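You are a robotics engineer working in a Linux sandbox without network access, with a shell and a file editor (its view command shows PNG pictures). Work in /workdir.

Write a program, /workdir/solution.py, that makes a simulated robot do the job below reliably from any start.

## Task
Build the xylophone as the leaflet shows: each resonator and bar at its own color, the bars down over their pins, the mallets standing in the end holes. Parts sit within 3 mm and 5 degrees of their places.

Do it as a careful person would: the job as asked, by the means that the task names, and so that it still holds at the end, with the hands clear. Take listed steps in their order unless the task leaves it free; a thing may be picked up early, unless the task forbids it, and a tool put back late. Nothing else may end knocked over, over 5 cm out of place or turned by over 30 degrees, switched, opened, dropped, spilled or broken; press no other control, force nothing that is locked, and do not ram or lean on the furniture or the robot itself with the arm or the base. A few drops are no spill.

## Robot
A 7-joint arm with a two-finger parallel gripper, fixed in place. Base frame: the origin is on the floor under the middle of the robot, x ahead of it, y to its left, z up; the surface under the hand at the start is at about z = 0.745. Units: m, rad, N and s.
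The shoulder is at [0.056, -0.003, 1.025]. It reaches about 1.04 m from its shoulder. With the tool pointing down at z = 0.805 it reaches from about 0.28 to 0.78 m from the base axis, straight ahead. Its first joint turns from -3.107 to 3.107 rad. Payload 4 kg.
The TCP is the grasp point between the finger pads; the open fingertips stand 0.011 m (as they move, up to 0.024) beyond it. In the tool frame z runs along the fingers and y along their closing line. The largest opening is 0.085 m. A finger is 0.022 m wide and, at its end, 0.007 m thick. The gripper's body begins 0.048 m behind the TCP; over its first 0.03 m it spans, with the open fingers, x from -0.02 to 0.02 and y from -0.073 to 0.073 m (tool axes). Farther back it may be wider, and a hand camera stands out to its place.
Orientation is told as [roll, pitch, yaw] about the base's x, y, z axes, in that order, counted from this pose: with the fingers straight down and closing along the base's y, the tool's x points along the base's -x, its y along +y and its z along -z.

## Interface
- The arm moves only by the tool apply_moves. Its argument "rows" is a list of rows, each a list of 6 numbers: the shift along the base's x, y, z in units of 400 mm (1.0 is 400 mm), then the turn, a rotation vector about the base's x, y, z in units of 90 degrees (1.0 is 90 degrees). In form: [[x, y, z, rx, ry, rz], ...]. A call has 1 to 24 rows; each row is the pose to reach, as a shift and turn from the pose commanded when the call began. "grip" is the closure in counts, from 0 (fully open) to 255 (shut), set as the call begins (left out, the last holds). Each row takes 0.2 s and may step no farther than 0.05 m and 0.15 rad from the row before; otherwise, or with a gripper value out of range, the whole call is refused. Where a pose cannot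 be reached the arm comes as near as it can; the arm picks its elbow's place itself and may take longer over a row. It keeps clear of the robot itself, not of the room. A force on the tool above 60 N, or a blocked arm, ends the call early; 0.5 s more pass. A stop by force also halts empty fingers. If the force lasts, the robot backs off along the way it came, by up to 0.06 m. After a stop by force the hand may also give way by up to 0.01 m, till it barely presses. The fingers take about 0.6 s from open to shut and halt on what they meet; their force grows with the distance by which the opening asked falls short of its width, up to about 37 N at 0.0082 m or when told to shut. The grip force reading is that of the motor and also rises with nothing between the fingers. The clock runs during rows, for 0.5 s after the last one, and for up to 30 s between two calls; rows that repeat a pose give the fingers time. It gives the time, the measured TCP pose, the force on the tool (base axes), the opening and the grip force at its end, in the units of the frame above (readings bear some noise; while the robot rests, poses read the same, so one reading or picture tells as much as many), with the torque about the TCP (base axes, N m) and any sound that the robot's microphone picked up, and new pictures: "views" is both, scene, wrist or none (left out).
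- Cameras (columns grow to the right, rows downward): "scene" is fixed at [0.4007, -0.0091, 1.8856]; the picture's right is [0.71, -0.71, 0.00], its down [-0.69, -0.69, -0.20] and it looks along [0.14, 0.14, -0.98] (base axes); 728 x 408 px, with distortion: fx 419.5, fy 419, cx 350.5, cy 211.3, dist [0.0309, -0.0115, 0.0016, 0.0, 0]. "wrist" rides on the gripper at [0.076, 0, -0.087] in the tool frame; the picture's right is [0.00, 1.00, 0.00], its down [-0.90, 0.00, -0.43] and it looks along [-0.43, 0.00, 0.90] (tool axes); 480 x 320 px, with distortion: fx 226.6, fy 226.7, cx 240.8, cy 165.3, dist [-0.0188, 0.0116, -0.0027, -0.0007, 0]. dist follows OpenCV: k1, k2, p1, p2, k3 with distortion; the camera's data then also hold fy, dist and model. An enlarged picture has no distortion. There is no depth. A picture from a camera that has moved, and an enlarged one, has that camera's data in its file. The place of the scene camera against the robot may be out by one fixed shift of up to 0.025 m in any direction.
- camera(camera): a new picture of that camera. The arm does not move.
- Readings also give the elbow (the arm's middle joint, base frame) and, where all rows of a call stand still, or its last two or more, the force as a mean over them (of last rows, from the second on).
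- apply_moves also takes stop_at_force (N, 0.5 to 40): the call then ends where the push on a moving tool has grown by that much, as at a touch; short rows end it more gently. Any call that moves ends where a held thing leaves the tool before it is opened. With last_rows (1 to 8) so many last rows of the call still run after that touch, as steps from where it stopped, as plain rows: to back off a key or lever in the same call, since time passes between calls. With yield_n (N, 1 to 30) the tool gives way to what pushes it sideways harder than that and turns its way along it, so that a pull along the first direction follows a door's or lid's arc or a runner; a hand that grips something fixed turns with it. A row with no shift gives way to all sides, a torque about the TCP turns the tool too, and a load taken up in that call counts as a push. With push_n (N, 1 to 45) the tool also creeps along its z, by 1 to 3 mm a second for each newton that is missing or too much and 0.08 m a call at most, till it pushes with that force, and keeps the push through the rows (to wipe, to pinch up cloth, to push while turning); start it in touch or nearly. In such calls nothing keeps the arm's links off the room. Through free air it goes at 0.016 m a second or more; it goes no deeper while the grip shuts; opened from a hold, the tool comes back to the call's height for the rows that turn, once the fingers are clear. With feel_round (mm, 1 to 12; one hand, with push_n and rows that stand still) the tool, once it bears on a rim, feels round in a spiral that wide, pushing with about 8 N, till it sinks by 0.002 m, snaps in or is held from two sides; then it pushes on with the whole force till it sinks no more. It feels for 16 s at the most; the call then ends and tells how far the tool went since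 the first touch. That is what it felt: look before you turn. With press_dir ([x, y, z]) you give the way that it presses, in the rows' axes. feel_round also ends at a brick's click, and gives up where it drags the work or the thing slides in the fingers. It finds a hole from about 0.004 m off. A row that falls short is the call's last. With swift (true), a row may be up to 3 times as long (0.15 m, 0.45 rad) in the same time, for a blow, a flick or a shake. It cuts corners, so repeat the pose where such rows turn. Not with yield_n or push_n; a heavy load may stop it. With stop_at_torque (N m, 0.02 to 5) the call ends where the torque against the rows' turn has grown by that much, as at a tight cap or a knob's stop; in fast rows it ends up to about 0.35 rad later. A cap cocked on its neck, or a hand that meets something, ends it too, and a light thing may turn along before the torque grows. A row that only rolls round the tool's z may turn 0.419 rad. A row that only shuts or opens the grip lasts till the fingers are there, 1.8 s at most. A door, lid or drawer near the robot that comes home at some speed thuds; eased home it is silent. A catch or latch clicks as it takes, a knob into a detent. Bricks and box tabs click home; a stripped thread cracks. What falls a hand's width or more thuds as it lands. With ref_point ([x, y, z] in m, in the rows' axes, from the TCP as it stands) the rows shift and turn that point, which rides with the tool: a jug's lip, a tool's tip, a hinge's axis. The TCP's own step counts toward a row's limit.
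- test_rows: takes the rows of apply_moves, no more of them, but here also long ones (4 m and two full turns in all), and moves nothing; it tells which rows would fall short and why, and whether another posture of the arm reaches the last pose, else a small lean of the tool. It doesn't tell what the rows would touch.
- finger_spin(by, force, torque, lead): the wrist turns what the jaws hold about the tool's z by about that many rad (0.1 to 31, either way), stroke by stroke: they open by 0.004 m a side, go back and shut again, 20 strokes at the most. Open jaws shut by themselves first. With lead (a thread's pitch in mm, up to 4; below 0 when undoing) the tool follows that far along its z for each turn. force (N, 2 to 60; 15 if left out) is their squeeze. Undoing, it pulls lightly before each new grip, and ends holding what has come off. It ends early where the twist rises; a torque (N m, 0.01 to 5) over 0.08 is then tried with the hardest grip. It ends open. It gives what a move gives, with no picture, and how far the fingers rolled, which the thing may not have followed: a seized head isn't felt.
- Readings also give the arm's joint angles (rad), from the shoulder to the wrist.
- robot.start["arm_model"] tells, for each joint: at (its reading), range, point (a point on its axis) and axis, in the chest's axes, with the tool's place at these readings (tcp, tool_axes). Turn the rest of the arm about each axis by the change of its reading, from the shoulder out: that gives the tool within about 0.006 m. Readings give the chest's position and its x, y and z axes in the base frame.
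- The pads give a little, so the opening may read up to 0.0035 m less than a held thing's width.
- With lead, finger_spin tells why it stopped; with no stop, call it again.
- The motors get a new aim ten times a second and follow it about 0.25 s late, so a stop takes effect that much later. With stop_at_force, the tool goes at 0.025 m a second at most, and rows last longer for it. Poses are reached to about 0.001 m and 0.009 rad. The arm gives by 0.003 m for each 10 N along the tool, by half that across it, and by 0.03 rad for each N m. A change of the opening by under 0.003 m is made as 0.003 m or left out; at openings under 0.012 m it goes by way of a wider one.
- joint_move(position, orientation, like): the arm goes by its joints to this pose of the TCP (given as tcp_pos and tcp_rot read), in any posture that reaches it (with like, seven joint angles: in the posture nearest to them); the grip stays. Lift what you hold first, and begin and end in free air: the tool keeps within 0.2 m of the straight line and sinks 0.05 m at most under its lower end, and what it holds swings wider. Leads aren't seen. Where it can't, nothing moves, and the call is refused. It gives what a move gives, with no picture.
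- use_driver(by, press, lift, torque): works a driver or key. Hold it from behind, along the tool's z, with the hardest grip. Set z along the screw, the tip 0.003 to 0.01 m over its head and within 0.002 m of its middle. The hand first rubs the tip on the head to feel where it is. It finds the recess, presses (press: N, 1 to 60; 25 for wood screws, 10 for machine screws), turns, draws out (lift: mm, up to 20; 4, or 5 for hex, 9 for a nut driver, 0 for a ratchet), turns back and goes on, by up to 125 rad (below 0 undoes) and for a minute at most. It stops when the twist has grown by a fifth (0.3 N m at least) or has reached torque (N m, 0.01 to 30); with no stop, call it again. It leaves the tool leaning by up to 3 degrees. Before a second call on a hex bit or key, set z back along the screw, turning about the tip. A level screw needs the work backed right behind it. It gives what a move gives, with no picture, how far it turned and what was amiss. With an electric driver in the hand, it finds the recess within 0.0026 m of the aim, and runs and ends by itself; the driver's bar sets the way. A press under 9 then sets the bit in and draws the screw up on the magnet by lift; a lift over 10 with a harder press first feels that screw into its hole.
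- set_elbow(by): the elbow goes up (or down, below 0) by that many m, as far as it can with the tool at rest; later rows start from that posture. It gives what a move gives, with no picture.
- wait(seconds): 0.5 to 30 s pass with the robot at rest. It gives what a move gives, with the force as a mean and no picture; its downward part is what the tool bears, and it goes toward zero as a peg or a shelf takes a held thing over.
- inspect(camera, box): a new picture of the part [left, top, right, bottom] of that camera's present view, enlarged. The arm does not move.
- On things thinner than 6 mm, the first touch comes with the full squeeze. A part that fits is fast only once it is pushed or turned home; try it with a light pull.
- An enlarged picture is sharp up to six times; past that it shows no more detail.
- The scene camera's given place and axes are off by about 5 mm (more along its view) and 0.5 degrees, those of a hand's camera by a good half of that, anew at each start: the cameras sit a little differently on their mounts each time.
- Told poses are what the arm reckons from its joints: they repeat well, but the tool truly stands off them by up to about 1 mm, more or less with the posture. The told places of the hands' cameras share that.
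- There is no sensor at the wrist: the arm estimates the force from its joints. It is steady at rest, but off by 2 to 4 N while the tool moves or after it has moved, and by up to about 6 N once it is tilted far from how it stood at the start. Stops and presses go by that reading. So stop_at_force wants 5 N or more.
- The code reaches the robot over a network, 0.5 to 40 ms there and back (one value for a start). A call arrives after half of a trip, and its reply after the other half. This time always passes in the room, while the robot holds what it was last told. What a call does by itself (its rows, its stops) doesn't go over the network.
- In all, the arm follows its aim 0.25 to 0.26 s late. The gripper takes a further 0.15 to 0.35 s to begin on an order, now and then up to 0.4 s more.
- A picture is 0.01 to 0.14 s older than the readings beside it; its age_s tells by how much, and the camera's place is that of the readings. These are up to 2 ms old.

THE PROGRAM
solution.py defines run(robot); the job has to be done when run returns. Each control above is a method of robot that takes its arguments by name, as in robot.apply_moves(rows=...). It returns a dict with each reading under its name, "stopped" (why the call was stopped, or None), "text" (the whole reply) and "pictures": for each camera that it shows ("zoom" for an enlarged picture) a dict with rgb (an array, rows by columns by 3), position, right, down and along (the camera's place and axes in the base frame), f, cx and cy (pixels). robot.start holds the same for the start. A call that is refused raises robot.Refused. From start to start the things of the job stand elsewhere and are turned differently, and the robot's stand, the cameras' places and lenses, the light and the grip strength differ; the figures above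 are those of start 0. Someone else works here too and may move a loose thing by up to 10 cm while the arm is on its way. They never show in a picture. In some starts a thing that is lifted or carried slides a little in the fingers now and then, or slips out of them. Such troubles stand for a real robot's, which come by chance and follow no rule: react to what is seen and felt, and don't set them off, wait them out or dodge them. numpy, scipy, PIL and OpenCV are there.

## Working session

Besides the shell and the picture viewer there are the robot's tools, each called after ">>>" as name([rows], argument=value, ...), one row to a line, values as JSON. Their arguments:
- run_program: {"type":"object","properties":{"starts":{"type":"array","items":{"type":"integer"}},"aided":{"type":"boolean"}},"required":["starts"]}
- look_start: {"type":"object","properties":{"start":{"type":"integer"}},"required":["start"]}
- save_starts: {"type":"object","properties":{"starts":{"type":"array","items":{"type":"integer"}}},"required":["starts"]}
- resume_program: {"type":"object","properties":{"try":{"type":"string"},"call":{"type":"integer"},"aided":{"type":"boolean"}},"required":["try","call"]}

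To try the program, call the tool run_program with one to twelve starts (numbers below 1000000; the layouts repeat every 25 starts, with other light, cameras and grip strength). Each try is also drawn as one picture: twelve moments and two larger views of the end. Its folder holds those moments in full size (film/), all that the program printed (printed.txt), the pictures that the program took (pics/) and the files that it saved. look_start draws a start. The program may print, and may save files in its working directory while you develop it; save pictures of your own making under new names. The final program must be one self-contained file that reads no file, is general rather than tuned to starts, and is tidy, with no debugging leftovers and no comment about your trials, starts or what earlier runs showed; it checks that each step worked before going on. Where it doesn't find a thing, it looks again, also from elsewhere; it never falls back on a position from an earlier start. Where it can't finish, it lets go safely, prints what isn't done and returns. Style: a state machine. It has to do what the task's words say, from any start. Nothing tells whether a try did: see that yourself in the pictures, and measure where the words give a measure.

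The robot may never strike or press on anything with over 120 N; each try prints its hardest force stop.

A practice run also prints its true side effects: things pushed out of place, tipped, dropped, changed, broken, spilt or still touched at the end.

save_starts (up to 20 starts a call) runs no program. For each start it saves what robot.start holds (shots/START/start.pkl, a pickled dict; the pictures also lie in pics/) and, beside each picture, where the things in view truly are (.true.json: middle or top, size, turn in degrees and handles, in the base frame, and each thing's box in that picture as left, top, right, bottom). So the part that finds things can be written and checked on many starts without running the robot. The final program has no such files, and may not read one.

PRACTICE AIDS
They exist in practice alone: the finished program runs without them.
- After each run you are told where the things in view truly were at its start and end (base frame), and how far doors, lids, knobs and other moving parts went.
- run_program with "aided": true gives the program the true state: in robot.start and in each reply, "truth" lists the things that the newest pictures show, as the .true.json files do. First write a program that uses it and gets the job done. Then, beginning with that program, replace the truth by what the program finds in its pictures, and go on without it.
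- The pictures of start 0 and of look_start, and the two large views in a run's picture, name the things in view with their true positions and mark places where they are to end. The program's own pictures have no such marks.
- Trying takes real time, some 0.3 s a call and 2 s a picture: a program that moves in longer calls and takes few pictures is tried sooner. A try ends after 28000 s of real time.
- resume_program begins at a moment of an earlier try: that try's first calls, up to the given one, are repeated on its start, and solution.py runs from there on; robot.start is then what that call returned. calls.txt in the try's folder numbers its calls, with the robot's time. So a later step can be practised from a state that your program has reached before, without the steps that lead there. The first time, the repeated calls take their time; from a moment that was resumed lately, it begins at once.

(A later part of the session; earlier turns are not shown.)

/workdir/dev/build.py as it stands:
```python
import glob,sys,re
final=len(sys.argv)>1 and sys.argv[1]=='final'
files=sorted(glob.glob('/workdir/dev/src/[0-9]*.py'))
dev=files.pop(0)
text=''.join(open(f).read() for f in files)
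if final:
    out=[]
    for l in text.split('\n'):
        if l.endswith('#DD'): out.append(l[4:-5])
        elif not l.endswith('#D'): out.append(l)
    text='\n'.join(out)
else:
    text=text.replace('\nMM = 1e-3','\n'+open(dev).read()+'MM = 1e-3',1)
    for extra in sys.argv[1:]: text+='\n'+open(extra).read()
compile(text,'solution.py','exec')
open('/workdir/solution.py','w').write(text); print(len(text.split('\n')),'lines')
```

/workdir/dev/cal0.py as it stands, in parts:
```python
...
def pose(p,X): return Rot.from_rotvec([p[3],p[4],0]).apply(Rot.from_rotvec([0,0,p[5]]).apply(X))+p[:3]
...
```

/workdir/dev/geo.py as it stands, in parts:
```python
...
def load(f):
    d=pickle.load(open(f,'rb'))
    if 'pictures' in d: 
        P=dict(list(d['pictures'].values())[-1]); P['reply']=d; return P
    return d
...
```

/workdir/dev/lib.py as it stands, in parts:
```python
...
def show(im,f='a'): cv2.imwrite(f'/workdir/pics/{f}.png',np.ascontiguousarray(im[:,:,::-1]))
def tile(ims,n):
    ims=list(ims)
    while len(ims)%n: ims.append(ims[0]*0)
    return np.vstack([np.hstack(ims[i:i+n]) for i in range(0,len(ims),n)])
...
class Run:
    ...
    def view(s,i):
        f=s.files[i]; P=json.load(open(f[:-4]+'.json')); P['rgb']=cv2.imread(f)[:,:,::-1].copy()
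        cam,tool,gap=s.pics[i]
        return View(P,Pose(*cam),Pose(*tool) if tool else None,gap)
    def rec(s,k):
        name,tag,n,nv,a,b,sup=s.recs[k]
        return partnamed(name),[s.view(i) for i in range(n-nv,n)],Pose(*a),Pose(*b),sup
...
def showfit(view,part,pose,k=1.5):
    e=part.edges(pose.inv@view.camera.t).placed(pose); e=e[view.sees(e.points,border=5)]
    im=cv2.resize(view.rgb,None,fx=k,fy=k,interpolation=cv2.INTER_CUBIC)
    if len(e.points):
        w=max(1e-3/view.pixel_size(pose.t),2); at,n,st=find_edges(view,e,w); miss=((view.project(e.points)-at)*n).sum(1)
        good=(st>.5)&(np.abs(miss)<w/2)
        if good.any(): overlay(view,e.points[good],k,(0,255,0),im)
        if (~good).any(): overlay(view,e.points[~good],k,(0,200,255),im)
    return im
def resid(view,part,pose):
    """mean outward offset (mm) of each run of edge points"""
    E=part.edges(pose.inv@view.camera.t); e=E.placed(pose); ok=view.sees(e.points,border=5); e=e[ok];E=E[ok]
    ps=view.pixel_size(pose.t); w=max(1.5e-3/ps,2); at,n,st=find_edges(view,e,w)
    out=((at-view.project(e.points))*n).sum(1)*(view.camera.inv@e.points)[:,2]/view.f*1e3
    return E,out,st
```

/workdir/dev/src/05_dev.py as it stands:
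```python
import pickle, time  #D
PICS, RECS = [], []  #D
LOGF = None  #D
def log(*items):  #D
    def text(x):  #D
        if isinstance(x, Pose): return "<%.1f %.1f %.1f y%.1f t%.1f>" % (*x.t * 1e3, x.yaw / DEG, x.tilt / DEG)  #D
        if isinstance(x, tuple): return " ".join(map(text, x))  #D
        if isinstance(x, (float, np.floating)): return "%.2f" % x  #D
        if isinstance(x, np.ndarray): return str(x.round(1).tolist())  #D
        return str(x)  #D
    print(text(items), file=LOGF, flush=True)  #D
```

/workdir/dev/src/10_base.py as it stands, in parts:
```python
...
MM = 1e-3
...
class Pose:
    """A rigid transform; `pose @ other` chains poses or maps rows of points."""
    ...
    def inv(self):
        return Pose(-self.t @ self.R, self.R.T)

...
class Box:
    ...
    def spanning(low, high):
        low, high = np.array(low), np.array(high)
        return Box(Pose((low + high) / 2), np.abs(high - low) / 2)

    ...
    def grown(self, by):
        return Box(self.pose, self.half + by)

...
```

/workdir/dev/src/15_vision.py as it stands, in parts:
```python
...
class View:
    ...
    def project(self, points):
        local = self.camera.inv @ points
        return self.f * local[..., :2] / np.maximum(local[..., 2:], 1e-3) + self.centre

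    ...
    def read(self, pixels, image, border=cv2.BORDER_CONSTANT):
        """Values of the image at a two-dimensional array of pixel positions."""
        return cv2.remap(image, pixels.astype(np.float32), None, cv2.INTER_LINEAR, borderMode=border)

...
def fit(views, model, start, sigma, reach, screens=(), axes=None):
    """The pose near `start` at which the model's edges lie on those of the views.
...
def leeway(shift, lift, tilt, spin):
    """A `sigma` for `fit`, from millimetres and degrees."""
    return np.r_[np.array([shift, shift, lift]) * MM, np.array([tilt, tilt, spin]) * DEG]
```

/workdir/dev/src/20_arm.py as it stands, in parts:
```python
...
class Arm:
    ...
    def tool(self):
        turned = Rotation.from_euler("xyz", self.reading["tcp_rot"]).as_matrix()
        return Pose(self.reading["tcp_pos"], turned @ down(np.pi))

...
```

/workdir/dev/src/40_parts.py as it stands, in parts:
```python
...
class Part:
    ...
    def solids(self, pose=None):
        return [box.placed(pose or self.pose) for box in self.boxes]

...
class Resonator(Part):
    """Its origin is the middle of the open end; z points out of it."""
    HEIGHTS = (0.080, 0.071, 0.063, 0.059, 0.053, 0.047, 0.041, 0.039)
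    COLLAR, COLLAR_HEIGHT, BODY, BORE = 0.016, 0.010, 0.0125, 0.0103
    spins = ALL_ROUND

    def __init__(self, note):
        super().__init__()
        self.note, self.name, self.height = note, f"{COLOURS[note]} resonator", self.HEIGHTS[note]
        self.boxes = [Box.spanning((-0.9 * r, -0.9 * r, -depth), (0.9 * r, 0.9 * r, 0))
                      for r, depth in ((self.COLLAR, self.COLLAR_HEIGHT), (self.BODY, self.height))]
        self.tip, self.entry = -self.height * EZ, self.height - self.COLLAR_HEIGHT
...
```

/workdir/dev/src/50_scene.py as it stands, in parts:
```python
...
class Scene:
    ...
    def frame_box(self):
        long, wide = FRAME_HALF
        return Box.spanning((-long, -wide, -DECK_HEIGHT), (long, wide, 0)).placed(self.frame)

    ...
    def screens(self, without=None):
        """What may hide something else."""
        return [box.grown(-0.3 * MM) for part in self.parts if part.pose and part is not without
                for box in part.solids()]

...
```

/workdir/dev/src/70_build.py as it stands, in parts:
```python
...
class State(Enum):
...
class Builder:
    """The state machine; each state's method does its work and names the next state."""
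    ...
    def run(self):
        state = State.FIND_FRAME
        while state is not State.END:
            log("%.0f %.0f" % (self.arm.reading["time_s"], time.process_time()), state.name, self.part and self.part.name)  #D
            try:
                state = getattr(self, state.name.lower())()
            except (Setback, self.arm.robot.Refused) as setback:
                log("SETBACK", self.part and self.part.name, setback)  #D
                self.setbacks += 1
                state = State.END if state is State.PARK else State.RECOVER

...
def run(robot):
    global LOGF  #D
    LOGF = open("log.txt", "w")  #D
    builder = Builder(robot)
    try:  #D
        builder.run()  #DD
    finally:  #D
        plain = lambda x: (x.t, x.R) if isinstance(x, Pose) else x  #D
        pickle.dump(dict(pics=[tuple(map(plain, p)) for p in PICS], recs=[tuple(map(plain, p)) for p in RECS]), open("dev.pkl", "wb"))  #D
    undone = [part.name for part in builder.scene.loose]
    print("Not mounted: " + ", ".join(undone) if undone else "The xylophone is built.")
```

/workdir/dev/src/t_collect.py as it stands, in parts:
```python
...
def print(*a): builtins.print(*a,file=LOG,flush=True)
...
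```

```bash
cd /workdir; ls shots | head -30; ls shots/5 shots/5/pics; python3 - <<'E'
import json,glob
for f in sorted(glob.glob('/workdir/shots/5/pics/*.true.json')):
    d=json.load(open(f)); print(f)
    for t in (d if isinstance(d,list) else d.get('things',d)): print('  ',t)
E
tail -25 runs/012_start5/calls.txt | cut -c1-200
```

```text
0
1
10
11
12
13
14
15
16
17
18
19
2
20
21
22
23
24
3
4
5
6
7
8
9
shots/5:
pics
start.pkl

shots/5/pics:
000_scene.json
000_scene.png
000_scene.true.json
000_wrist.json
000_wrist.png
000_wrist.true.json
/workdir/shots/5/pics/000_scene.true.json
   {'name': 'xylophone frame', 'centre': [0.564, -0.003, 0.793], 'size': [0.39, 0.132, 0.097], 'yaw': -85.0, 'tilt': 0, 'foot_top_z': [0.745, 0.842], 'box': [324, 191, 486, 278]}
   {'name': 'red resonator', 'centre': [0.486, -0.313, 0.795], 'size': [0.033, 0.031, 0.08], 'yaw': -90.0, 'tilt': 0, 'foot_top_z': [0.755, 0.835], 'box': [498, 295, 518, 312]}
   {'name': 'red xylophone bar', 'centre': [0.495, 0.332, 0.761], 'size': [0.026, 0.18, 0.013], 'yaw': 1.0, 'tilt': 0, 'foot_top_z': [0.755, 0.768], 'box': [246, 180, 310, 215]}
   {'name': 'orange resonator', 'centre': [0.428, -0.257, 0.791], 'size': [0.033, 0.031, 0.071], 'yaw': -90.0, 'tilt': 0, 'foot_top_z': [0.755, 0.826], 'box': [468, 307, 485, 324]}
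   {'name': 'orange xylophone bar', 'centre': [0.621, 0.326, 0.761], 'size': [0.026, 0.17, 0.013], 'yaw': 1.0, 'tilt': 0, 'foot_top_z': [0.755, 0.768], 'box': [271, 143, 329, 172]}
   {'name': 'yellow resonator', 'centre': [0.544, -0.313, 0.787], 'size': [0.033, 0.031, 0.063], 'yaw': -90.0, 'tilt': 0, 'foot_top_z': [0.755, 0.818], 'box': [507, 275, 525, 292]}
   {'name': 'yellow xylophone bar', 'centre': [0.36, 0.337, 0.761], 'size': [0.026, 0.16, 0.013], 'yaw': -175.0, 'tilt': 0, 'foot_top_z': [0.755, 0.768], 'box': [221, 224, 281, 256]}
   {'name': 'green resonator', 'centre': [0.37, -0.257, 0.785], 'size': [0.033, 0.031, 0.059], 'yaw': -90.0, 'tilt': 0, 'foot_top_z': [0.755, 0.814], 'box': [459, 330, 475, 345]}
   {'name': 'green xylophone bar', 'centre': [0.579, 0.333, 0.761], 'size': [0.026, 0.156, 0.013], 'yaw': 1.0, 'tilt': 0, 'foot_top_z': [0.755, 0.768], 'box': [264, 156, 315, 186]}
   {'name': 'teal resonator', 'centre': [0.428, -0.313, 0.781], 'size': [0.033, 0.031, 0.053], 'yaw': -90.0, 'tilt': 0, 'foot_top_z': [0.755, 0.808], 'box': [489, 319, 506, 334]}
   {'name': 'teal xylophone bar', 'centre': [0.453, 0.323, 0.761], 'size': [0.026, 0.147, 0.013], 'yaw': 1.0, 'tilt': 0, 'foot_top_z': [0.755, 0.768], 'box': [246, 196, 300, 228]}
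   {'name': 'blue resonator', 'centre': [0.544, -0.257, 0.778], 'size': [0.033, 0.031, 0.047], 'yaw': -90.0, 'tilt': 0, 'foot_top_z': [0.755, 0.802], 'box': [486, 267, 501, 282]}
   {'name': 'blue xylophone bar', 'centre': [0.663, 0.335, 0.761], 'size': [0.026, 0.139, 0.013], 'yaw': 1.0, 'tilt': 0, 'foot_top_z': [0.755, 0.768], 'box': [281, 132, 327, 160]}
   {'name': 'purple resonator', 'centre': [0.37, -0.313, 0.776], 'size': [0.033, 0.031, 0.041], 'yaw': -90.0, 'tilt': 0, 'foot_top_z': [0.755, 0.796], 'box': [480, 342, 496, 357]}
   {'name': 'purple xylophone bar', 'centre': [0.537, 0.325, 0.761], 'size': [0.026, 0.131, 0.013], 'yaw': 1.0, 'tilt': 0, 'foot_top_z': [0.755, 0.768], 'box': [264, 172, 310, 200]}
   {'name': 'pink resonator', 'centre': [0.486, -0.257, 0.774], 'size': [0.033, 0.031, 0.039], 'yaw': -90.0, 'tilt': 0, 'foot_top_z': [0.755, 0.794], 'box': [477, 288, 492, 302]}
/workdir/shots/5/pics/000_wrist.true.json
   {'name': 'xylophone frame', 'centre': [0.564, -0.003, 0.793], 'size': [0.39, 0.132, 0.097], 'yaw': -85.0, 'tilt': 0, 'foot_top_z': [0.745, 0.842], 'box': [84, 113, 302, 199]}
   {'name': 'red resonator', 'centre': [0.486, -0.313, 0.795], 'size': [0.033, 0.031, 0.08], 'yaw': -90.0, 'tilt': 0, 'foot_top_z': [0.755, 0.835], 'box': [-1, 109, 48, 135]}
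   {'name': 'red xylophone bar', 'centre': [0.495, 0.332, 0.761], 'size': [0.026, 0.18, 0.013], 'yaw': 1.0, 'tilt': 0, 'foot_top_z': [0.755, 0.768], 'box': [319, 114, 414, 129]}
   {'name': 'orange resonator', 'centre': [0.428, -0.257, 0.791], 'size': [0.033, 0.031, 0.071], 'yaw': -90.0, 'tilt': 0, 'foot_top_z': [0.755, 0.826], 'box': [23, 77, 67, 100]}
   {'name': 'orange xylophone bar', 'centre': [0.621, 0.326, 0.761], 'size': [0.026, 0.17, 0.013], 'yaw': 1.0, 'tilt': 0, 'foot_top_z': [0.755, 0.768], 'box': [311, 170, 390, 184]}
   {'name': 'yellow resonator', 'centre': [0.544, -0.313, 0.787], 'size': [0.033, 0.031, 0.063], 'yaw': -90.0, 'tilt': 0, 'foot_top_z': [0.755, 0.818], 'box': [23, 137, 59, 161]}
   {'name': 'yellow xylophone bar', 'centre': [0.36, 0.337, 0.761], 'size': [0.026, 0.16, 0.013], 'yaw': -175.0, 'tilt': 0, 'foot_top_z': [0.755, 0.768], 'box': [339, 33, 438, 59]}
   {'name': 'green resonator', 'centre': [0.37, -0.257, 0.785], 'size': [0.033, 0.031, 0.059], 'yaw': -90.0, 'tilt': 0, 'foot_top_z': [0.755, 0.814], 'box': [13, 37, 56, 61]}
   {'name': 'green xylophone bar', 'centre': [0.579, 0.333, 0.761], 'size': [0.026, 0.156, 0.013], 'yaw': 1.0, 'tilt': 0, 'foot_top_z': [0.755, 0.768], 'box': [320, 153, 396, 167]}
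   {'name': 'teal resonator', 'centre': [0.428, -0.313, 0.781], 'size': [0.033, 0.031, 0.053], 'yaw': -90.0, 'tilt': 0, 'foot_top_z': [0.755, 0.808], 'box': [-2, 76, 30, 97]}
   {'name': 'teal xylophone bar', 'centre': [0.453, 0.323, 0.761], 'size': [0.026, 0.147, 0.013], 'yaw': 1.0, 'tilt': 0, 'foot_top_z': [0.755, 0.768], 'box': [326, 92, 408, 109]}
   {'name': 'blue resonator', 'centre': [0.544, -0.257, 0.778], 'size': [0.033, 0.031, 0.047], 'yaw': -90.0, 'tilt': 0, 'foot_top_z': [0.755, 0.802], 'box': [59, 138, 86, 158]}
   {'name': 'blue xylophone bar', 'centre': [0.663, 0.335, 0.761], 'size': [0.026, 0.139, 0.013], 'yaw': 1.0, 'tilt': 0, 'foot_top_z': [0.755, 0.768], 'box': [318, 186, 381, 199]}
   {'name': 'purple resonator', 'centre': [0.37, -0.313, 0.776], 'size': [0.033, 0.031, 0.041], 'yaw': -90.0, 'tilt': 0, 'foot_top_z': [0.755, 0.796], 'box': [-10, 36, 20, 61]}
   {'name': 'purple xylophone bar', 'centre': [0.537, 0.325, 0.761], 'size': [0.026, 0.131, 0.013], 'yaw': 1.0, 'tilt': 0, 'foot_top_z': [0.755, 0.768], 'box': [324, 134, 391, 149]}
   {'name': 'pink resonator', 'centre': [0.486, -0.257, 0.774], 'size': [0.033, 0.031, 0.039], 'yaw': -90.0, 'tilt': 0, 'foot_top_z': [0.755, 0.794], 'box': [51, 109, 77, 128]}
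28 50.0 s inspect
29 52.2 s apply_moves
30 52.2 s inspect
31 55.9 s apply_moves
32 55.9 s inspect
33 57.8 s apply_moves
34 57.8 s inspect
35 83.4 s apply_moves
36 83.4 s inspect
37 85.3 s apply_moves
38 85.3 s inspect
39 88.2 s apply_moves
40 90.0 s apply_moves
41 91.7 s apply_moves
42 95.8 s apply_moves
43 95.8 s inspect
44 97.4 s apply_moves
45 97.4 s inspect
46 98.5 s apply_moves
47 103.4 s apply_moves
48 104.9 s apply_moves
49 106.8 s apply_moves
50 106.8 s inspect
51 108.8 s apply_moves
52 110.7 s apply_moves
```

```bash
cd /workdir/dev; python3 - <<'E'
from lib import *
R=Run('012')
ims=[cv2.resize(R.view(i).rgb,None,fx=1.5,fy=1.5,interpolation=cv2.INTER_CUBIC) for i in range(len(R.pics)-4,len(R.pics))]
print(ims[0].shape)
show(tile(ims,2))
E
```

```text
(480, 720, 3)
```

View /workdir/pics/a.png

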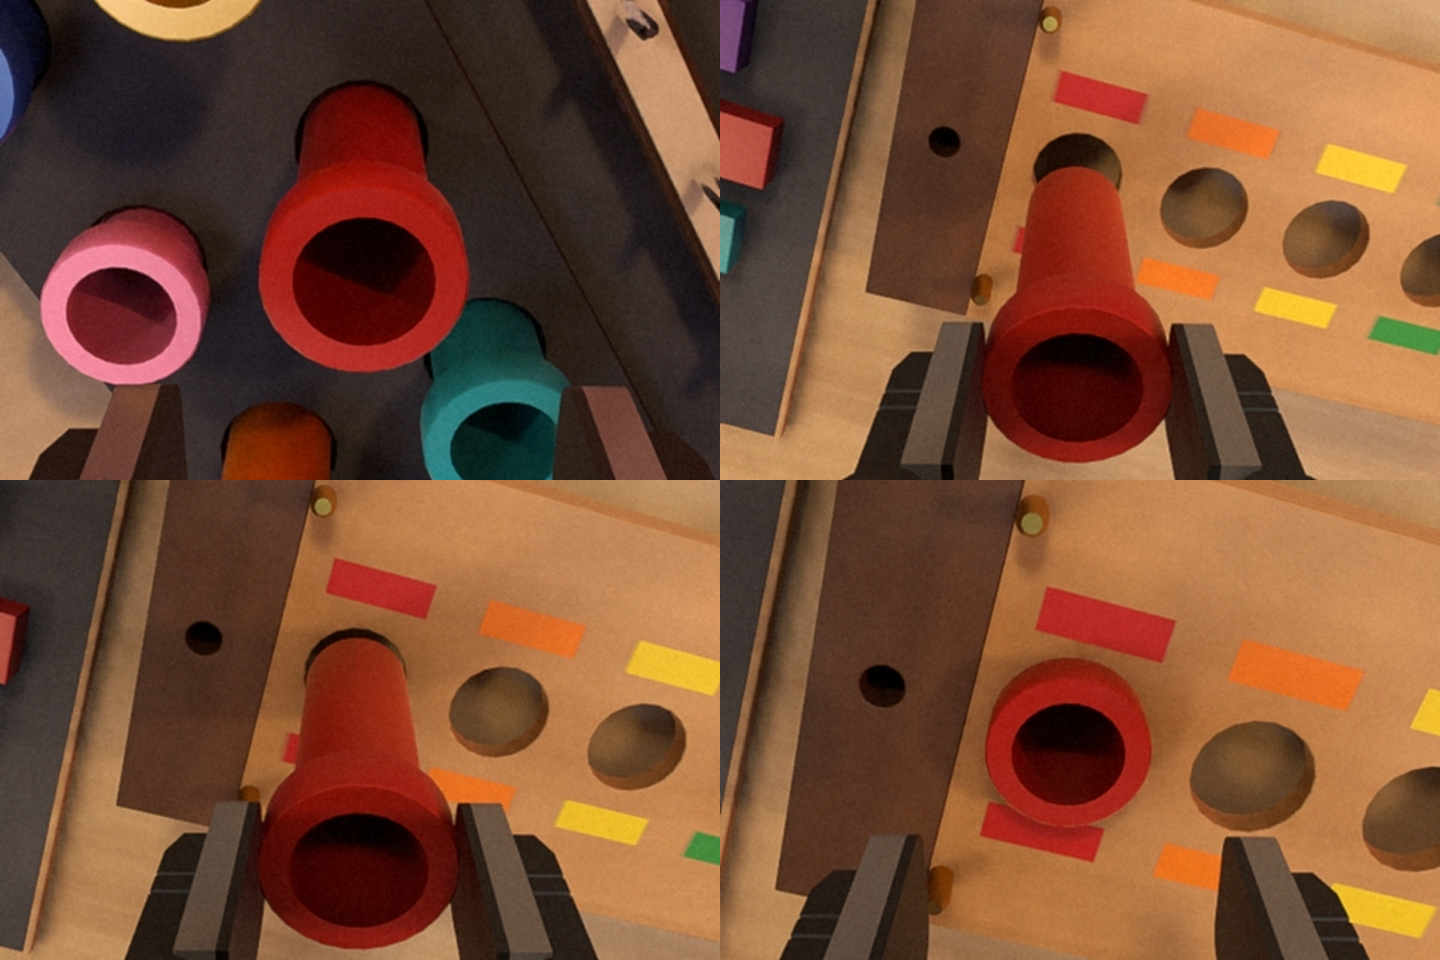

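```bash
cd /workdir/dev; cat > t6.py <<'E'
from lib import *
R=Run('012')
for C,B,O,H in [(16.5,12.9,11.4,10),(16.5,13,11.5,10),(16.5,13,11.5,11),(16.3,12.75,11.25,10)]:
    Resonator.COLLAR,Resonator.BODY,Resonator.BORE,Resonator.COLLAR_HEIGHT=C*MM,B*MM,O*MM,H*MM
    print(C,B,O,H)
    for k in (1,3,4,5):
        p,V,a,b,sup=R.rec(k)
        scr=[Box.spanning((-1,-1,0),(1,1,.83 if k==5 else .77))] if k in (1,5) else []
        f=fit(V,p.edges,b,leeway(5,5,2,0),2*MM,scr)
        E,out,st=resid(V[-1],p,f.pose)
        key=[(f_,round(np.hypot(*q[:2])*1e3,1),round(q[2]*1e3) if abs(al[2])<.5 else 'w') for f_,q,al in zip(E.face,E.points,E.along)]
        s=''
        for kk in sorted(set(key),key=str):
            m=np.array([x==kk for x in key])&(st>.5)
            if m.any(): s+=' %s/%s:%.2f'%(kk[1],kk[2],np.median(out[m]))
        print('  ',k,'%.2f'%f.support,f.pose.t*1e3,(V[-1].tool.inv@f.pose.t)*1e3,s)
E
python3 t6.py
```

```text
16.5 12.9 11.4 10
   1 0.80 [ 485.14 -311.63  834.43] [ 0.92  0.22 66.06]  16.5/w:0.03 16.5/w:0.12 11.4/0:0.21 16.5/0:-0.11 12.9/w:-0.41 12.9/w:-0.08 12.9/-80:-1.28
   3 0.97 [547.31 138.13 931.41] [-1.72  0.71 19.05]  16.5/w:0.21 16.5/w:-0.14 11.4/0:-0.10 16.5/0:-0.05 12.9/w:-0.17 12.9/w:-0.08 12.9/-80:0.03
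   4 0.95 [548.94 137.34 912.87] [-1.74  0.69 19.12]  16.5/w:-0.36 16.5/w:-0.18 11.4/0:-0.11 16.5/0:-0.05 12.9/w:-0.15 12.9/w:-0.14 12.9/-80:0.02
   5 0.92 [549.86 138.83 839.54] [ 0.04  0.37 67.03]  16.5/w:0.10 16.5/w:0.08 11.4/0:0.12 16.5/0:-0.05 12.9/w:0.12 12.9/-80:-0.01
16.5 13 11.5 10
   1 0.71 [ 485.18 -311.63  834.34] [ 0.95  0.2  66.15]  16.5/w:0.04 16.5/w:0.10 11.5/0:0.30 16.5/0:-0.11 13.0/w:-0.61 13.0/w:0.02 13.0/-80:-1.33
   3 0.97 [547.1  138.06 931.14] [-1.93  0.71 19.32]  16.5/w:-0.81 16.5/w:-0.10 11.5/0:-0.03 16.5/0:-0.02 13.0/w:-0.24 13.0/w:-0.14 13.0/-80:0.03
   4 0.95 [548.77 137.26 912.62] [-1.93  0.69 19.37]  16.5/w:-0.32 16.5/w:-0.12 11.5/0:-0.04 16.5/0:-0.02 13.0/w:-0.21 13.0/w:-0.21 13.0/-80:0.02
   5 0.89 [550.02 138.87 839.61] [ 0.2   0.39 66.96]  16.5/w:0.06 16.5/w:0.06 11.5/0:0.21 16.5/0:-0.03 13.0/w:-0.25 13.0/-80:0.87
16.5 13 11.5 11
   1 0.69 [ 485.18 -311.63  834.35] [ 0.95  0.2  66.15]  16.5/w:0.04 16.5/w:0.10 11.5/0:0.30 16.5/0:-0.11 13.0/w:-0.61 13.0/w:0.02 13.0/-80:-1.33
   3 0.97 [547.1  138.06 931.14] [-1.94  0.71 19.32]  16.5/w:0.30 16.5/w:-0.13 11.5/0:-0.03 16.5/0:-0.02 13.0/w:-0.24 13.0/w:-0.14 13.0/-80:0.03
   4 0.95 [548.78 137.27 912.64] [-1.91  0.7  19.35]  16.5/w:0.27 16.5/w:-0.28 11.5/0:-0.03 16.5/0:-0.02 13.0/w:-0.22 13.0/w:-0.20 13.0/-80:0.02
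   5 0.89 [550.01 138.86 839.58] [ 0.19  0.39 66.99]  16.5/w:0.06 16.5/w:0.06 11.5/0:0.21 16.5/0:-0.03 13.0/w:1.25 13.0/-80:0.88
16.3 12.75 11.25 10
   1 0.93 [ 485.18 -311.67  835.  ] [ 0.98  0.24 65.49]  16.3/w:0.22 16.3/w:0.30 11.2/0:0.10 16.3/0:-0.01 12.8/w:-0.18 12.8/w:-0.20 12.8/-80:-1.31
   3 0.97 [548.08 138.44 932.54] [-0.89  0.69 17.93]  16.3/w:0.24 16.3/w:-0.12 11.2/0:-0.11 16.3/0:-0.06 12.8/w:-0.12 12.8/w:-0.04 12.8/-80:0.02
   4 0.95 [549.74 137.65 914.01] [-0.88  0.67 17.98]  16.3/w:-0.34 16.3/w:-0.17 11.2/0:-0.11 16.3/0:-0.05 12.8/w:-0.11 12.8/w:-0.09 12.8/-80:0.01
   5 0.92 [550.54 139.12 841.11] [ 0.78  0.33 65.45]  16.3/w:0.15 16.3/w:0.10 11.2/0:0.09 16.3/0:-0.03 12.8/w:-0.15 12.8/-80:0.60
```

```bash
cd /workdir/dev; rm src/t_collect.py; python3 - <<'E'
import re
def sub(f,a,b):
    s=open('src/'+f).read(); assert s.count(a)==1,(f,a,s.count(a)); open('src/'+f,'w').write(s.replace(a,b))
sub('40_parts.py','0.016, 0.010, 0.0125, 0.0103','0.0163, 0.0108, 0.0127, 0.0112')
sub('50_scene.py','''        return [box.grown(-0.3 * MM) for part in self.parts if part.pose and part is not without
                for box in part.solids()]''','''        solids = [box for part in self.parts if part.pose and part is not without for box in part.solids()]
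        return [self.frame_box().grown(-1.5 * MM), *(box.grown(-0.3 * MM) for box in solids)]''')
sub('70_build.py','''        state = State.FIND_FRAME
        while state is not State.END:
''','''        state = State.FIND_FRAME
        state = resumed(self) or state  #D
        while state is not State.END:
            snapshot(self, state)  #D
''')
sub('70_build.py','''    builder = Builder(robot)
''','''    robot = Counted(robot)  #D
    builder = Builder(robot)
''')
sub('70_build.py','''recs=[tuple(map(plain, p)) for p in RECS])''','''recs=[tuple(map(plain, p)) for p in RECS], snaps=SNAPS)''')
sub('70_build.py','''log("%.0f %.0f" % (self.arm.reading["time_s"], time.process_time()), state.name''','''log("%.0f #%d" % (self.arm.reading["time_s"], Counted.calls), state.name''')
E
cat >> src/05_dev.py <<'E'
SNAPS, RESUME = {}, None  #D
class Counted:  #D
    calls = 0  #D
    def __init__(self, robot):  #D
        self.inner, self.Refused, self.start = robot, robot.Refused, robot.start  #D
        if RESUME: self.start = pickle.load(open(RESUME[0], "rb"))["snaps"]["start"]  #D
        SNAPS["start"] = {k: self.start[k] for k in ("pictures", "arm_model", "tcp_pos", "tcp_rot", "finger_gap", "time_s")}  #D
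    def __getattr__(self, name):  #D
        def call(**k):  #D
            Counted.calls += 1  #D
            return getattr(self.inner, name)(**k)  #D
        return call  #D
def frozen(x):  #D
    if isinstance(x, Pose): return ("Pose", x.t.copy(), x.R.copy())  #D
    if isinstance(x, Box): return ("Box", frozen(x.pose), x.half)  #D
    if isinstance(x, list): return [frozen(i) for i in x]  #D
    return x  #D
def thawed(x):  #D
    if isinstance(x, tuple) and x and isinstance(x[0], str): return Pose(*x[1:]) if x[0] == "Pose" else Box(thawed(x[1]), x[2])  #D
    if isinstance(x, list): return [thawed(i) for i in x]  #D
    return x  #D
def snapshot(b, state):  #D
    if state.name in ("CHOOSE", "LOCATE", "RECOVER", "REVIEW") and not b.held:  #D
        s = b.scene  #D
        SNAPS[Counted.calls] = dict(state=state.name, part=b.part and s.parts.index(b.part), mount=frozen(b.arm.mount), aim=frozen(b.arm.aim),  #D
            reading={k: v for k, v in b.arm.reading.items() if k != "pictures"}, frame=frozen(s.frame), fixtures=frozen(s.fixtures), bare=s.bare,  #D
            parts=[(frozen(p.pose), frozen(p.seat)) for p in s.parts])  #D
def thaw_scene(s, d):  #D
    s.frame, s.fixtures, s.bare = thawed(d["frame"]), thawed(d["fixtures"]), d["bare"]  #D
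    for p, (pose, seat) in zip(s.parts, d["parts"]): p.pose, p.seat = thawed(pose), thawed(seat)  #D
def resumed(b):  #D
    if RESUME:  #D
        d = pickle.load(open(RESUME[0], "rb"))["snaps"][RESUME[1]]  #D
        Counted.calls = RESUME[1]  #D
        thaw_scene(b.scene, d)  #D
        b.arm.mount, b.arm.aim, b.arm.reading, b.surveys = thawed(d["mount"]), thawed(d["aim"]), d["reading"], 1  #D
        b.part = None if d["part"] is None else b.scene.parts[d["part"]]  #D
        return State[d["state"]]  #D
E
cat > res.sh <<'E'
#!/bin/bash
# res.sh RUN CALL [extra]
d=$(ls -d /workdir/runs/$1*); echo "RESUME=('$d/dev.pkl',$2)" > /tmp/resume.py; shift; shift
cd /workdir/dev; python3 build.py /tmp/resume.py "$@"; echo $d
E
chmod +x res.sh
cat > loose.py <<'E'
_m=Builder.measure
def _measure(self,*a,**k):
    f=_m(self,*a,**k)
    if f.support<.5: log('    true support',f.support)
    f.support=max(f.support,.5); return f
Builder.measure=_measure
E
python3 build.py loose.py
```

```text
1686 lines
```

>>> run_program(starts=[5])

```text
start 5: the program ran to its end; ended at 123 s after 61 calls; force stops 0; side effects: xylo pipe orange is still touched; picture: runs/013_start5/film.png
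truly, at the start (base frame, m): xylophone frame middle [0.564, -0.003, 0.793], turned -85.0 degrees; red resonator middle [0.486, -0.313, 0.795], turned -90.0 degrees; red xylophone bar middle [0.495, 0.332, 0.761], turned 1.0 degrees; orange resonator middle [0.428, -0.257, 0.791], turned -90.0 degrees; orange xylophone bar middle [0.621, 0.326, 0.761], turned 1.0 degrees; yellow resonator middle [0.544, -0.313, 0.787], turned -90.0 degrees; yellow xylophone bar middle [0.36, 0.337, 0.761], turned -175.0 degrees; green resonator middle [0.37, -0.257, 0.785], turned -90.0 degrees; green xylophone bar middle [0.579, 0.333, 0.761], turned 1.0 degrees; teal resonator middle [0.428, -0.313, 0.781], turned -90.0 degrees; teal xylophone bar middle [0.453, 0.323, 0.761], turned 1.0 degrees; blue resonator middle [0.544, -0.257, 0.778], turned -90.0 degrees; blue xylophone bar middle [0.663, 0.335, 0.761], turned 1.0 degrees; purple resonator middle [0.37, -0.313, 0.776], turned -90.0 degrees; purple xylophone bar middle [0.537, 0.325, 0.761], turned 1.0 degrees; pink resonator middle [0.486, -0.257, 0.774], turned -90.0 degrees
truly, at the end (base frame, m): xylophone frame middle [0.564, -0.003, 0.793], turned -85.0 degrees; red resonator middle [0.553, 0.137, 0.801], turned -41.0 degrees; red xylophone bar middle [0.495, 0.332, 0.761], turned 1.0 degrees; orange resonator middle [0.373, 0.062, 1.069], turned -49.0 degrees; orange xylophone bar middle [0.621, 0.326, 0.761], turned 1.0 degrees; yellow resonator middle [0.544, -0.313, 0.787], turned -90.0 degrees; yellow xylophone bar middle [0.36, 0.337, 0.761], turned -175.0 degrees; green resonator middle [0.37, -0.257, 0.785], turned -90.0 degrees; green xylophone bar middle [0.579, 0.333, 0.761], turned 1.0 degrees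; teal resonator middle [0.428, -0.313, 0.781], turned -90.0 degrees; teal xylophone bar middle [0.453, 0.323, 0.761], turned 1.0 degrees; blue resonator middle [0.544, -0.257, 0.778], turned -90.0 degrees; blue xylophone bar middle [0.663, 0.335, 0.761], turned 1.0 degrees; purple resonator middle [0.37, -0.313, 0.776], turned -90.0 degrees; purple xylophone bar middle [0.537, 0.325, 0.761], turned 1.0 degrees; pink resonator middle [0.486, -0.257, 0.774], turned -90.0 degrees
Not mounted: orange resonator, yellow resonator, green resonator, teal resonator, blue resonator, purple resonator, pink resonator, pin rail, pin rail, red bar, orange bar, yellow bar, green bar, teal bar, blue bar, purple bar, pink bar, mallet, mallet
```

```bash
cd /workdir/dev; grep -v search ../runs/013_start5/log.txt | tail -32; python3 - <<'E'
from lib import *
R=Run('013')
ims=[R.view(i).rgb for i in range(len(R.pics)-4,len(R.pics))]
show(tile(ims,2))
E
```

```text
  calibrated 0.39 [-1.7, 0.8, 2.3] <562.5 -1.2 830.3 y-84.9 t0.0>
32 #15 SURVEY None
57 #34 CHOOSE None
57 #34 LOCATE red resonator
  aside 0.79 76 <-0.6 -0.5 -0.7 y0.0 t0.1>
  plan 0.33 <-0.0 -0.0 14.3 y0.0 t180.0> seat tool <484.7 -312.0 898.4 y-30.0 t180.0> -30.00
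  above 0.79 0.79 76 <0.3 0.3 0.7 y0.0 t0.2> <485.1 -311.7 834.8 y0.0 t0.2>
82 #38 PICK red resonator
  gripped 32.80 20.50 [0.0, -0.0, 0.3] [1.1, -0.7, 1.9]
88 #41 MOUNT red resonator
  frame 1.00 83 <0.5 0.1 0.3 y0.0 t0.0>
  held 0.95 74 [0.6, 0.9, 1.5] [0.5, -0.2, -0.0]
  align [-0.6, 1.4, 93.0] [-0.6, -0.2, 0.0]
  frame 1.00 67 <0.0 -0.1 0.2 y0.0 t0.0>
  held 0.93 74 [-0.4, 0.0, 0.6] [0.0, 0.1, 0.0]
  align [-0.2, 0.1, 73.5] [-0.6, -0.1, 0.0]
  lowered -0.43 [0.9, -0.7, 3.0] 32.80
103 #49 CHECK red resonator
  frame 0.90 58 <-0.8 0.5 -0.1 y0.0 t0.0>
  check 0.92 54 <0.4 -0.8 -1.0 y0.0 t0.3>
103 #50 CHOOSE red resonator
103 #50 LOCATE orange resonator
  aside 0.80 74 <-0.4 -0.1 -0.4 y-0.0 t0.4>
  plan 0.61 <-0.0 -0.0 14.3 y0.0 t180.0> seat tool <427.1 -256.0 890.3 y-30.0 t180.0> -30.00
  above 0.79 0.80 74 <0.1 0.3 0.4 y-0.0 t0.3> <427.2 -255.7 826.4 y-0.0 t0.3>
108 #54 PICK orange resonator
  gripped 32.80 19.20 [0.5, -0.1, -0.3] [0.5, 0.4, 3.2]
114 #57 MOUNT orange resonator
  frame 0.00 0 <0.0 0.0 0.0 y0.0 t0.0>
SETBACK orange resonator the frame is not where it was
118 #59 RECOVER orange resonator
118 #59 PARK orange resonator
```

View /workdir/pics/a.png

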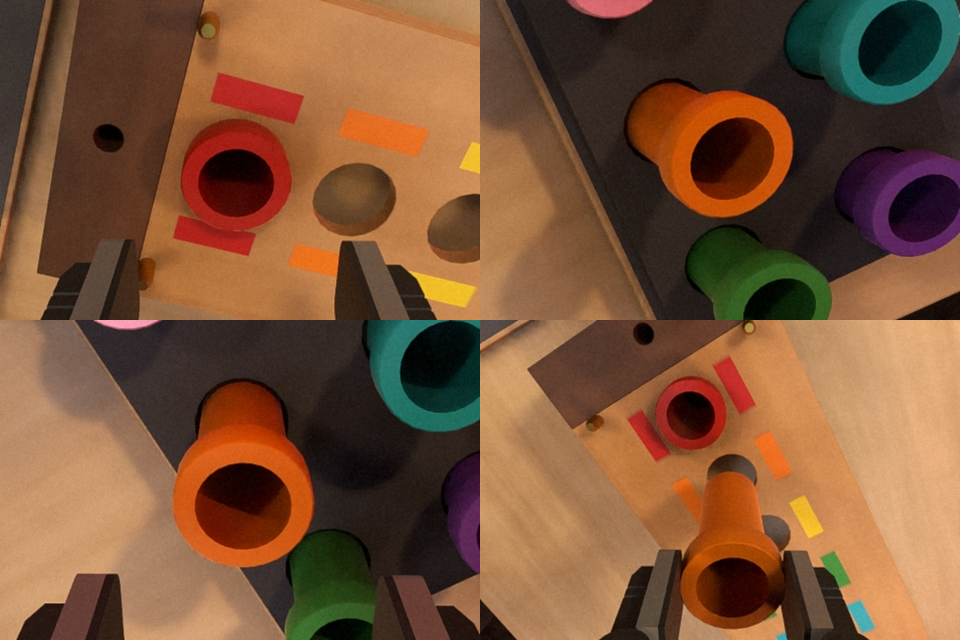

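```bash
cd /workdir/dev; cat > ed.py <<'E'
def sub(f,a,b):
    import glob
    f=glob.glob('/workdir/dev/src/'+f+'*')[0]
    s=open(f).read(); assert s.count(a)==1,(f,a,s.count(a)); open(f,'w').write(s.replace(a,b))
E
python3 - <<'E'
from ed import sub
sub('15','''    def sees(self, points, screens=(), border=3):
        pixels = self.project(points)
        seen = np.all((pixels > border) & (pixels < self.size - 1 - border), axis=-1)
''','''    def frames(self, points, border):
        pixels = self.project(points)
        return np.all((pixels > border) & (pixels < self.size - 1 - border), axis=-1)

    def sees(self, points, screens=()):
        seen = self.frames(points, 5)
''')
sub('15','view.sees(pose.t, border=-200)','view.frames(pose.t, -600)')
sub('15','screens, border=5)]','screens)]')
E
sed -i 's/,border=5)/)/g' lib.py; ./res.sh 013 50 loose.py
```

```text
1691 lines
/workdir/runs/013_start5
```

>>> resume_program(try="013_start5", call=50)

```text
start 5: the program ran to its end; ended at 305 s after 127 calls; force stops 0; side effects: xylo rail is still touched; picture: runs/014_start5/film.png
truly, at the start (base frame, m): xylophone frame middle [0.564, -0.003, 0.793], turned -85.0 degrees; red resonator middle [0.486, -0.313, 0.795], turned -90.0 degrees; red xylophone bar middle [0.495, 0.332, 0.761], turned 1.0 degrees; orange resonator middle [0.428, -0.257, 0.791], turned -90.0 degrees; orange xylophone bar middle [0.621, 0.326, 0.761], turned 1.0 degrees; yellow resonator middle [0.544, -0.313, 0.787], turned -90.0 degrees; yellow xylophone bar middle [0.36, 0.337, 0.761], turned -175.0 degrees; green resonator middle [0.37, -0.257, 0.785], turned -90.0 degrees; green xylophone bar middle [0.579, 0.333, 0.761], turned 1.0 degrees; teal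 resonator middle [0.428, -0.313, 0.781], turned -90.0 degrees; teal xylophone bar middle [0.453, 0.323, 0.761], turned 1.0 degrees; blue resonator middle [0.544, -0.257, 0.778], turned -90.0 degrees; blue xylophone bar middle [0.663, 0.335, 0.761], turned 1.0 degrees; purple resonator middle [0.37, -0.313, 0.776], turned -90.0 degrees; purple xylophone bar middle [0.537, 0.325, 0.761], turned 1.0 degrees; pink resonator middle [0.486, -0.257, 0.774], turned -90.0 degrees
truly, at the end (base frame, m): xylophone frame middle [0.564, -0.003, 0.793], turned -85.0 degrees; red xylophone bar middle [0.495, 0.332, 0.761], turned 1.0 degrees; orange xylophone bar middle [0.621, 0.326, 0.761], turned 1.0 degrees; yellow resonator middle [0.559, 0.057, 0.809], turned 6.0 degrees; yellow xylophone bar middle [0.36, 0.337, 0.761], turned -175.0 degrees; green resonator middle [0.562, 0.016, 0.811], turned -84.0 degrees; green xylophone bar middle [0.579, 0.333, 0.761], turned 1.0 degrees; teal resonator middle [0.567, -0.023, 0.815], turned -84.0 degrees; teal xylophone bar middle [0.453, 0.323, 0.761], turned 1.0 degrees; blue resonator middle [0.57, -0.063, 0.818], turned 168.0 degrees; blue xylophone bar middle [0.663, 0.335, 0.761], turned 1.0 degrees; purple resonator middle [0.572, -0.104, 0.82], turned -99.0 degrees; purple xylophone bar middle [0.537, 0.325, 0.761], turned 1.0 degrees; pink resonator middle [0.576, -0.141, 0.821], turned 5.0 degrees; pink xylophone bar middle [0.411, 0.33, 0.761], turned 1.0 degrees; pin rail middle [0.505, -0.373, 0.773], turned 0.0 degrees
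Not mounted: pin rail, pin rail, red bar, orange bar, yellow bar, green bar, teal bar, blue bar, purple bar, pink bar, mallet, mallet
```

```bash
cd /workdir/dev; grep -v -e search -e aside -e plan -e CHOOSE -e PICK -e CHECK -e MOUNT ../runs/014_start5/log.txt | cut -c1-100 | tail -88;  python3 - <<'E'
from lib import *
R=Run('014')
ims=[R.view(i).rgb for i in range(len(R.pics)-6,len(R.pics))]
show(tile(ims,3))
E
```

```text
  frame 0.99 82 <-0.2 -0.0 0.1 y-0.0 t0.0>
  check 0.98 54 <1.2 -0.1 -1.1 y0.0 t0.3>
129 #66 LOCATE yellow resonator
  above 0.80 0.78 72 <-0.1 -0.4 0.4 y0.0 t0.3> <543.1 -311.5 817.7 y0.0 t0.3>
  gripped 32.40 20.70 [0.2, -0.5, 0.0] [1.5, -0.4, 2.4]
  frame 0.97 111 <-0.0 0.0 -0.2 y0.2 t0.0>
  held 0.89 69 [0.3, 0.8, 1.8] [0.1, -0.2, 0.0]
  align [-0.3, 1.0, 76.3] [-0.2, -0.5, 0.0]
  frame 0.98 100 <0.3 -0.0 0.1 y-0.2 t0.0>
  held 0.91 70 [-0.3, 0.0, 0.4] [0.1, 0.1, 0.0]
  align [-0.4, 0.0, 56.6] [-0.2, -0.3, -0.0]
  lowered 0.33 [-2.1, -1.7, 3.9] 32.40
  frame 0.97 117 <-0.1 -0.1 -0.2 y0.0 t0.0>
  check 0.96 54 <0.7 -0.3 -0.7 y0.0 t0.2>
156 #82 LOCATE green resonator
  above 0.78 0.77 72 <-0.3 -0.4 1.1 y0.0 t0.7> <369.0 -255.3 813.9 y0.0 t0.7>
  gripped 32.40 21.20 [0.1, -0.0, -0.3] [1.6, -1.0, 2.8]
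  frame 1.00 114 <-0.1 -0.4 0.1 y-0.0 t0.0>
  held 0.93 69 [0.8, 0.9, 1.1] [0.3, -0.5, -0.0]
  align [-0.7, 0.2, 72.5] [-0.4, -0.4, -0.0]
  frame 1.00 100 <-0.0 -0.1 0.1 y-0.0 t0.0>
  held 0.92 68 [-0.1, 0.0, 0.2] [0.1, 0.0, 0.0]
  align [0.2, -0.2, 52.6] [-0.5, -0.4, -0.0]
  lowered 0.29 [0.7, 0.6, 2.9] 32.40
  frame 1.00 119 <-0.3 0.1 0.0 y0.0 t0.0>
  check 0.96 54 <0.4 -0.3 -1.1 y-0.0 t0.2>
181 #98 LOCATE teal resonator
  above 0.75 0.74 72 <-0.5 -0.8 1.8 y0.0 t1.1> <427.0 -311.4 807.6 y0.0 t1.1>
  gripped 32.40 21.50 [0.1, -0.4, -0.2] [1.2, -0.1, 3.3]
  frame 1.00 112 <0.0 0.0 -0.1 y0.0 t0.0>
  held 0.93 68 [0.8, 1.0, 1.3] [1.0, -1.0, 0.0]
  align [-2.1, 1.0, 66.6] [-1.2, -1.2, 0.0]
  frame 1.00 94 <0.2 -0.0 -0.0 y-0.0 t0.0>
  held 0.93 68 [-0.3, -0.0, 0.4] [0.1, 0.2, 0.0]
  align [-0.0, -0.8, 47.3] [0.2, 0.3, 0.0]
  lowered 0.21 [0.9, -0.5, 2.9] 32.40
  frame 1.00 113 <-0.3 0.1 -0.0 y-0.0 t0.0>
  check 0.91 54 <1.2 0.4 -0.8 y-0.0 t0.3>
206 #114 LOCATE blue resonator
  above 0.78 0.80 68 <0.0 -0.1 -0.1 y0.0 t1.1> <543.1 -256.1 801.0 y0.0 t1.1>
  gripped 32.40 21.30 [-0.0, 0.1, 0.0] [1.1, 0.5, 1.0]
  frame 1.00 89 <-0.0 -0.1 -0.1 y-0.0 t0.0>
  held 0.94 65 [0.1, 0.9, 1.1] [-0.0, -0.6, -0.0]
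  align [-2.2, -0.6, 60.7] [-0.0, -0.6, 0.0]
  frame 0.98 82 <0.1 0.3 0.0 y-0.0 t0.0>
  held 0.96 65 [-0.2, 0.0, 0.3] [0.1, 0.1, 0.0]
  align [-0.2, 0.2, 40.9] [-0.1, -0.5, 0.0]
  lowered 0.43 [1.1, 2.0, 4.8] 32.40
  frame 1.00 97 <0.0 -0.4 0.2 y-0.0 t0.0>
  check 0.94 54 <0.8 0.5 -0.8 y-0.0 t0.3>
232 #130 LOCATE purple resonator
  above 0.75 0.79 68 <-0.0 0.2 0.3 y0.0 t1.5> <369.3 -311.8 796.6 y0.0 t1.5>
  gripped 32.40 21.50 [0.0, 0.2, -0.3] [1.1, 0.1, 2.9]
  frame 1.00 72 <0.0 0.4 -0.0 y-0.0 t0.0>
  held 0.92 63 [0.2, 0.8, 2.0] [0.4, -0.7, 0.0]
  align [-2.3, -0.6, 53.6] [-0.5, -0.6, -0.0]
  frame 0.98 63 <0.0 -0.2 -0.0 y0.0 t0.0>
  held 0.95 64 [-0.2, 0.0, 0.4] [0.2, 0.1, 0.0]
  align [0.3, 0.5, 34.8] [-0.2, 0.0, 0.0]
  lowered -0.27 [0.0, -1.2, 1.8] 32.40
  frame 0.99 80 <-0.1 -0.3 -0.1 y0.0 t0.0>
  check 0.92 54 <0.6 -0.6 -0.8 y-0.0 t0.3>
254 #146 LOCATE pink resonator
  above 0.80 0.80 66 <0.1 0.1 0.3 y0.0 t1.4> <485.1 -255.8 794.3 y0.0 t1.4>
  gripped 32.80 19.70 [-0.0, -0.0, 0.1] [-0.1, -1.8, 3.3]
  frame 1.00 64 <0.5 0.7 0.1 y0.1 t0.0>
  held 0.94 66 [-0.3, 0.8, 1.9] [-0.0, -0.6, 0.0]
  align [-1.2, 1.5, 51.6] [0.1, -0.7, -0.0]
  frame 1.00 63 <-0.2 0.2 0.2 y-0.0 t0.0>
  held 0.93 66 [-0.3, -0.0, 0.6] [-0.0, 0.2, -0.0]
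  align [-0.3, 0.1, 32.8] [-0.1, 0.2, 0.0]
  lowered -0.53 [1.2, -1.3, 1.1] 32.80
  frame 1.00 68 <0.1 -0.1 -0.0 y0.0 t0.0>
  check 0.94 54 <0.7 -0.1 -1.1 y0.0 t0.3>
278 #162 LOCATE pin rail
  above 0.81 0.80 104 <-0.5 -1.6 -1.8 y-0.2 t3.9> <504.5 -417.6 770.5 y0.1 t0.6>
  gripped 16.00 22.50 [-0.1, -0.2, 0.3] [-0.3, -1.0, 2.0]
  frame 0.96 97 <0.1 -0.6 -0.4 y-0.0 t0.0>
  held 0.92 62 [0.2, 0.8, -0.7] [0.7, 0.3, 0.1]
  align [-0.5, 0.2, 38.4] [-0.7, 0.3, -0.2]
  frame 0.97 86 <-0.4 0.3 -0.1 y0.0 t0.0>
  held 0.88 60 [-0.0, -0.0, -0.4] [-0.0, -0.1, 0.0]
  align [0.3, -0.1, 17.2] [-0.0, -0.0, 0.3]
  stop stopped in row 8: the force on the tool changed by as much as was asked; the commanded pose n
  lowered 10.22 [0.2, 1.7, 2.5] 16.00
SETBACK pin rail the part did not go home
299 #175 RECOVER pin rail
299 #175 PARK pin rail
```

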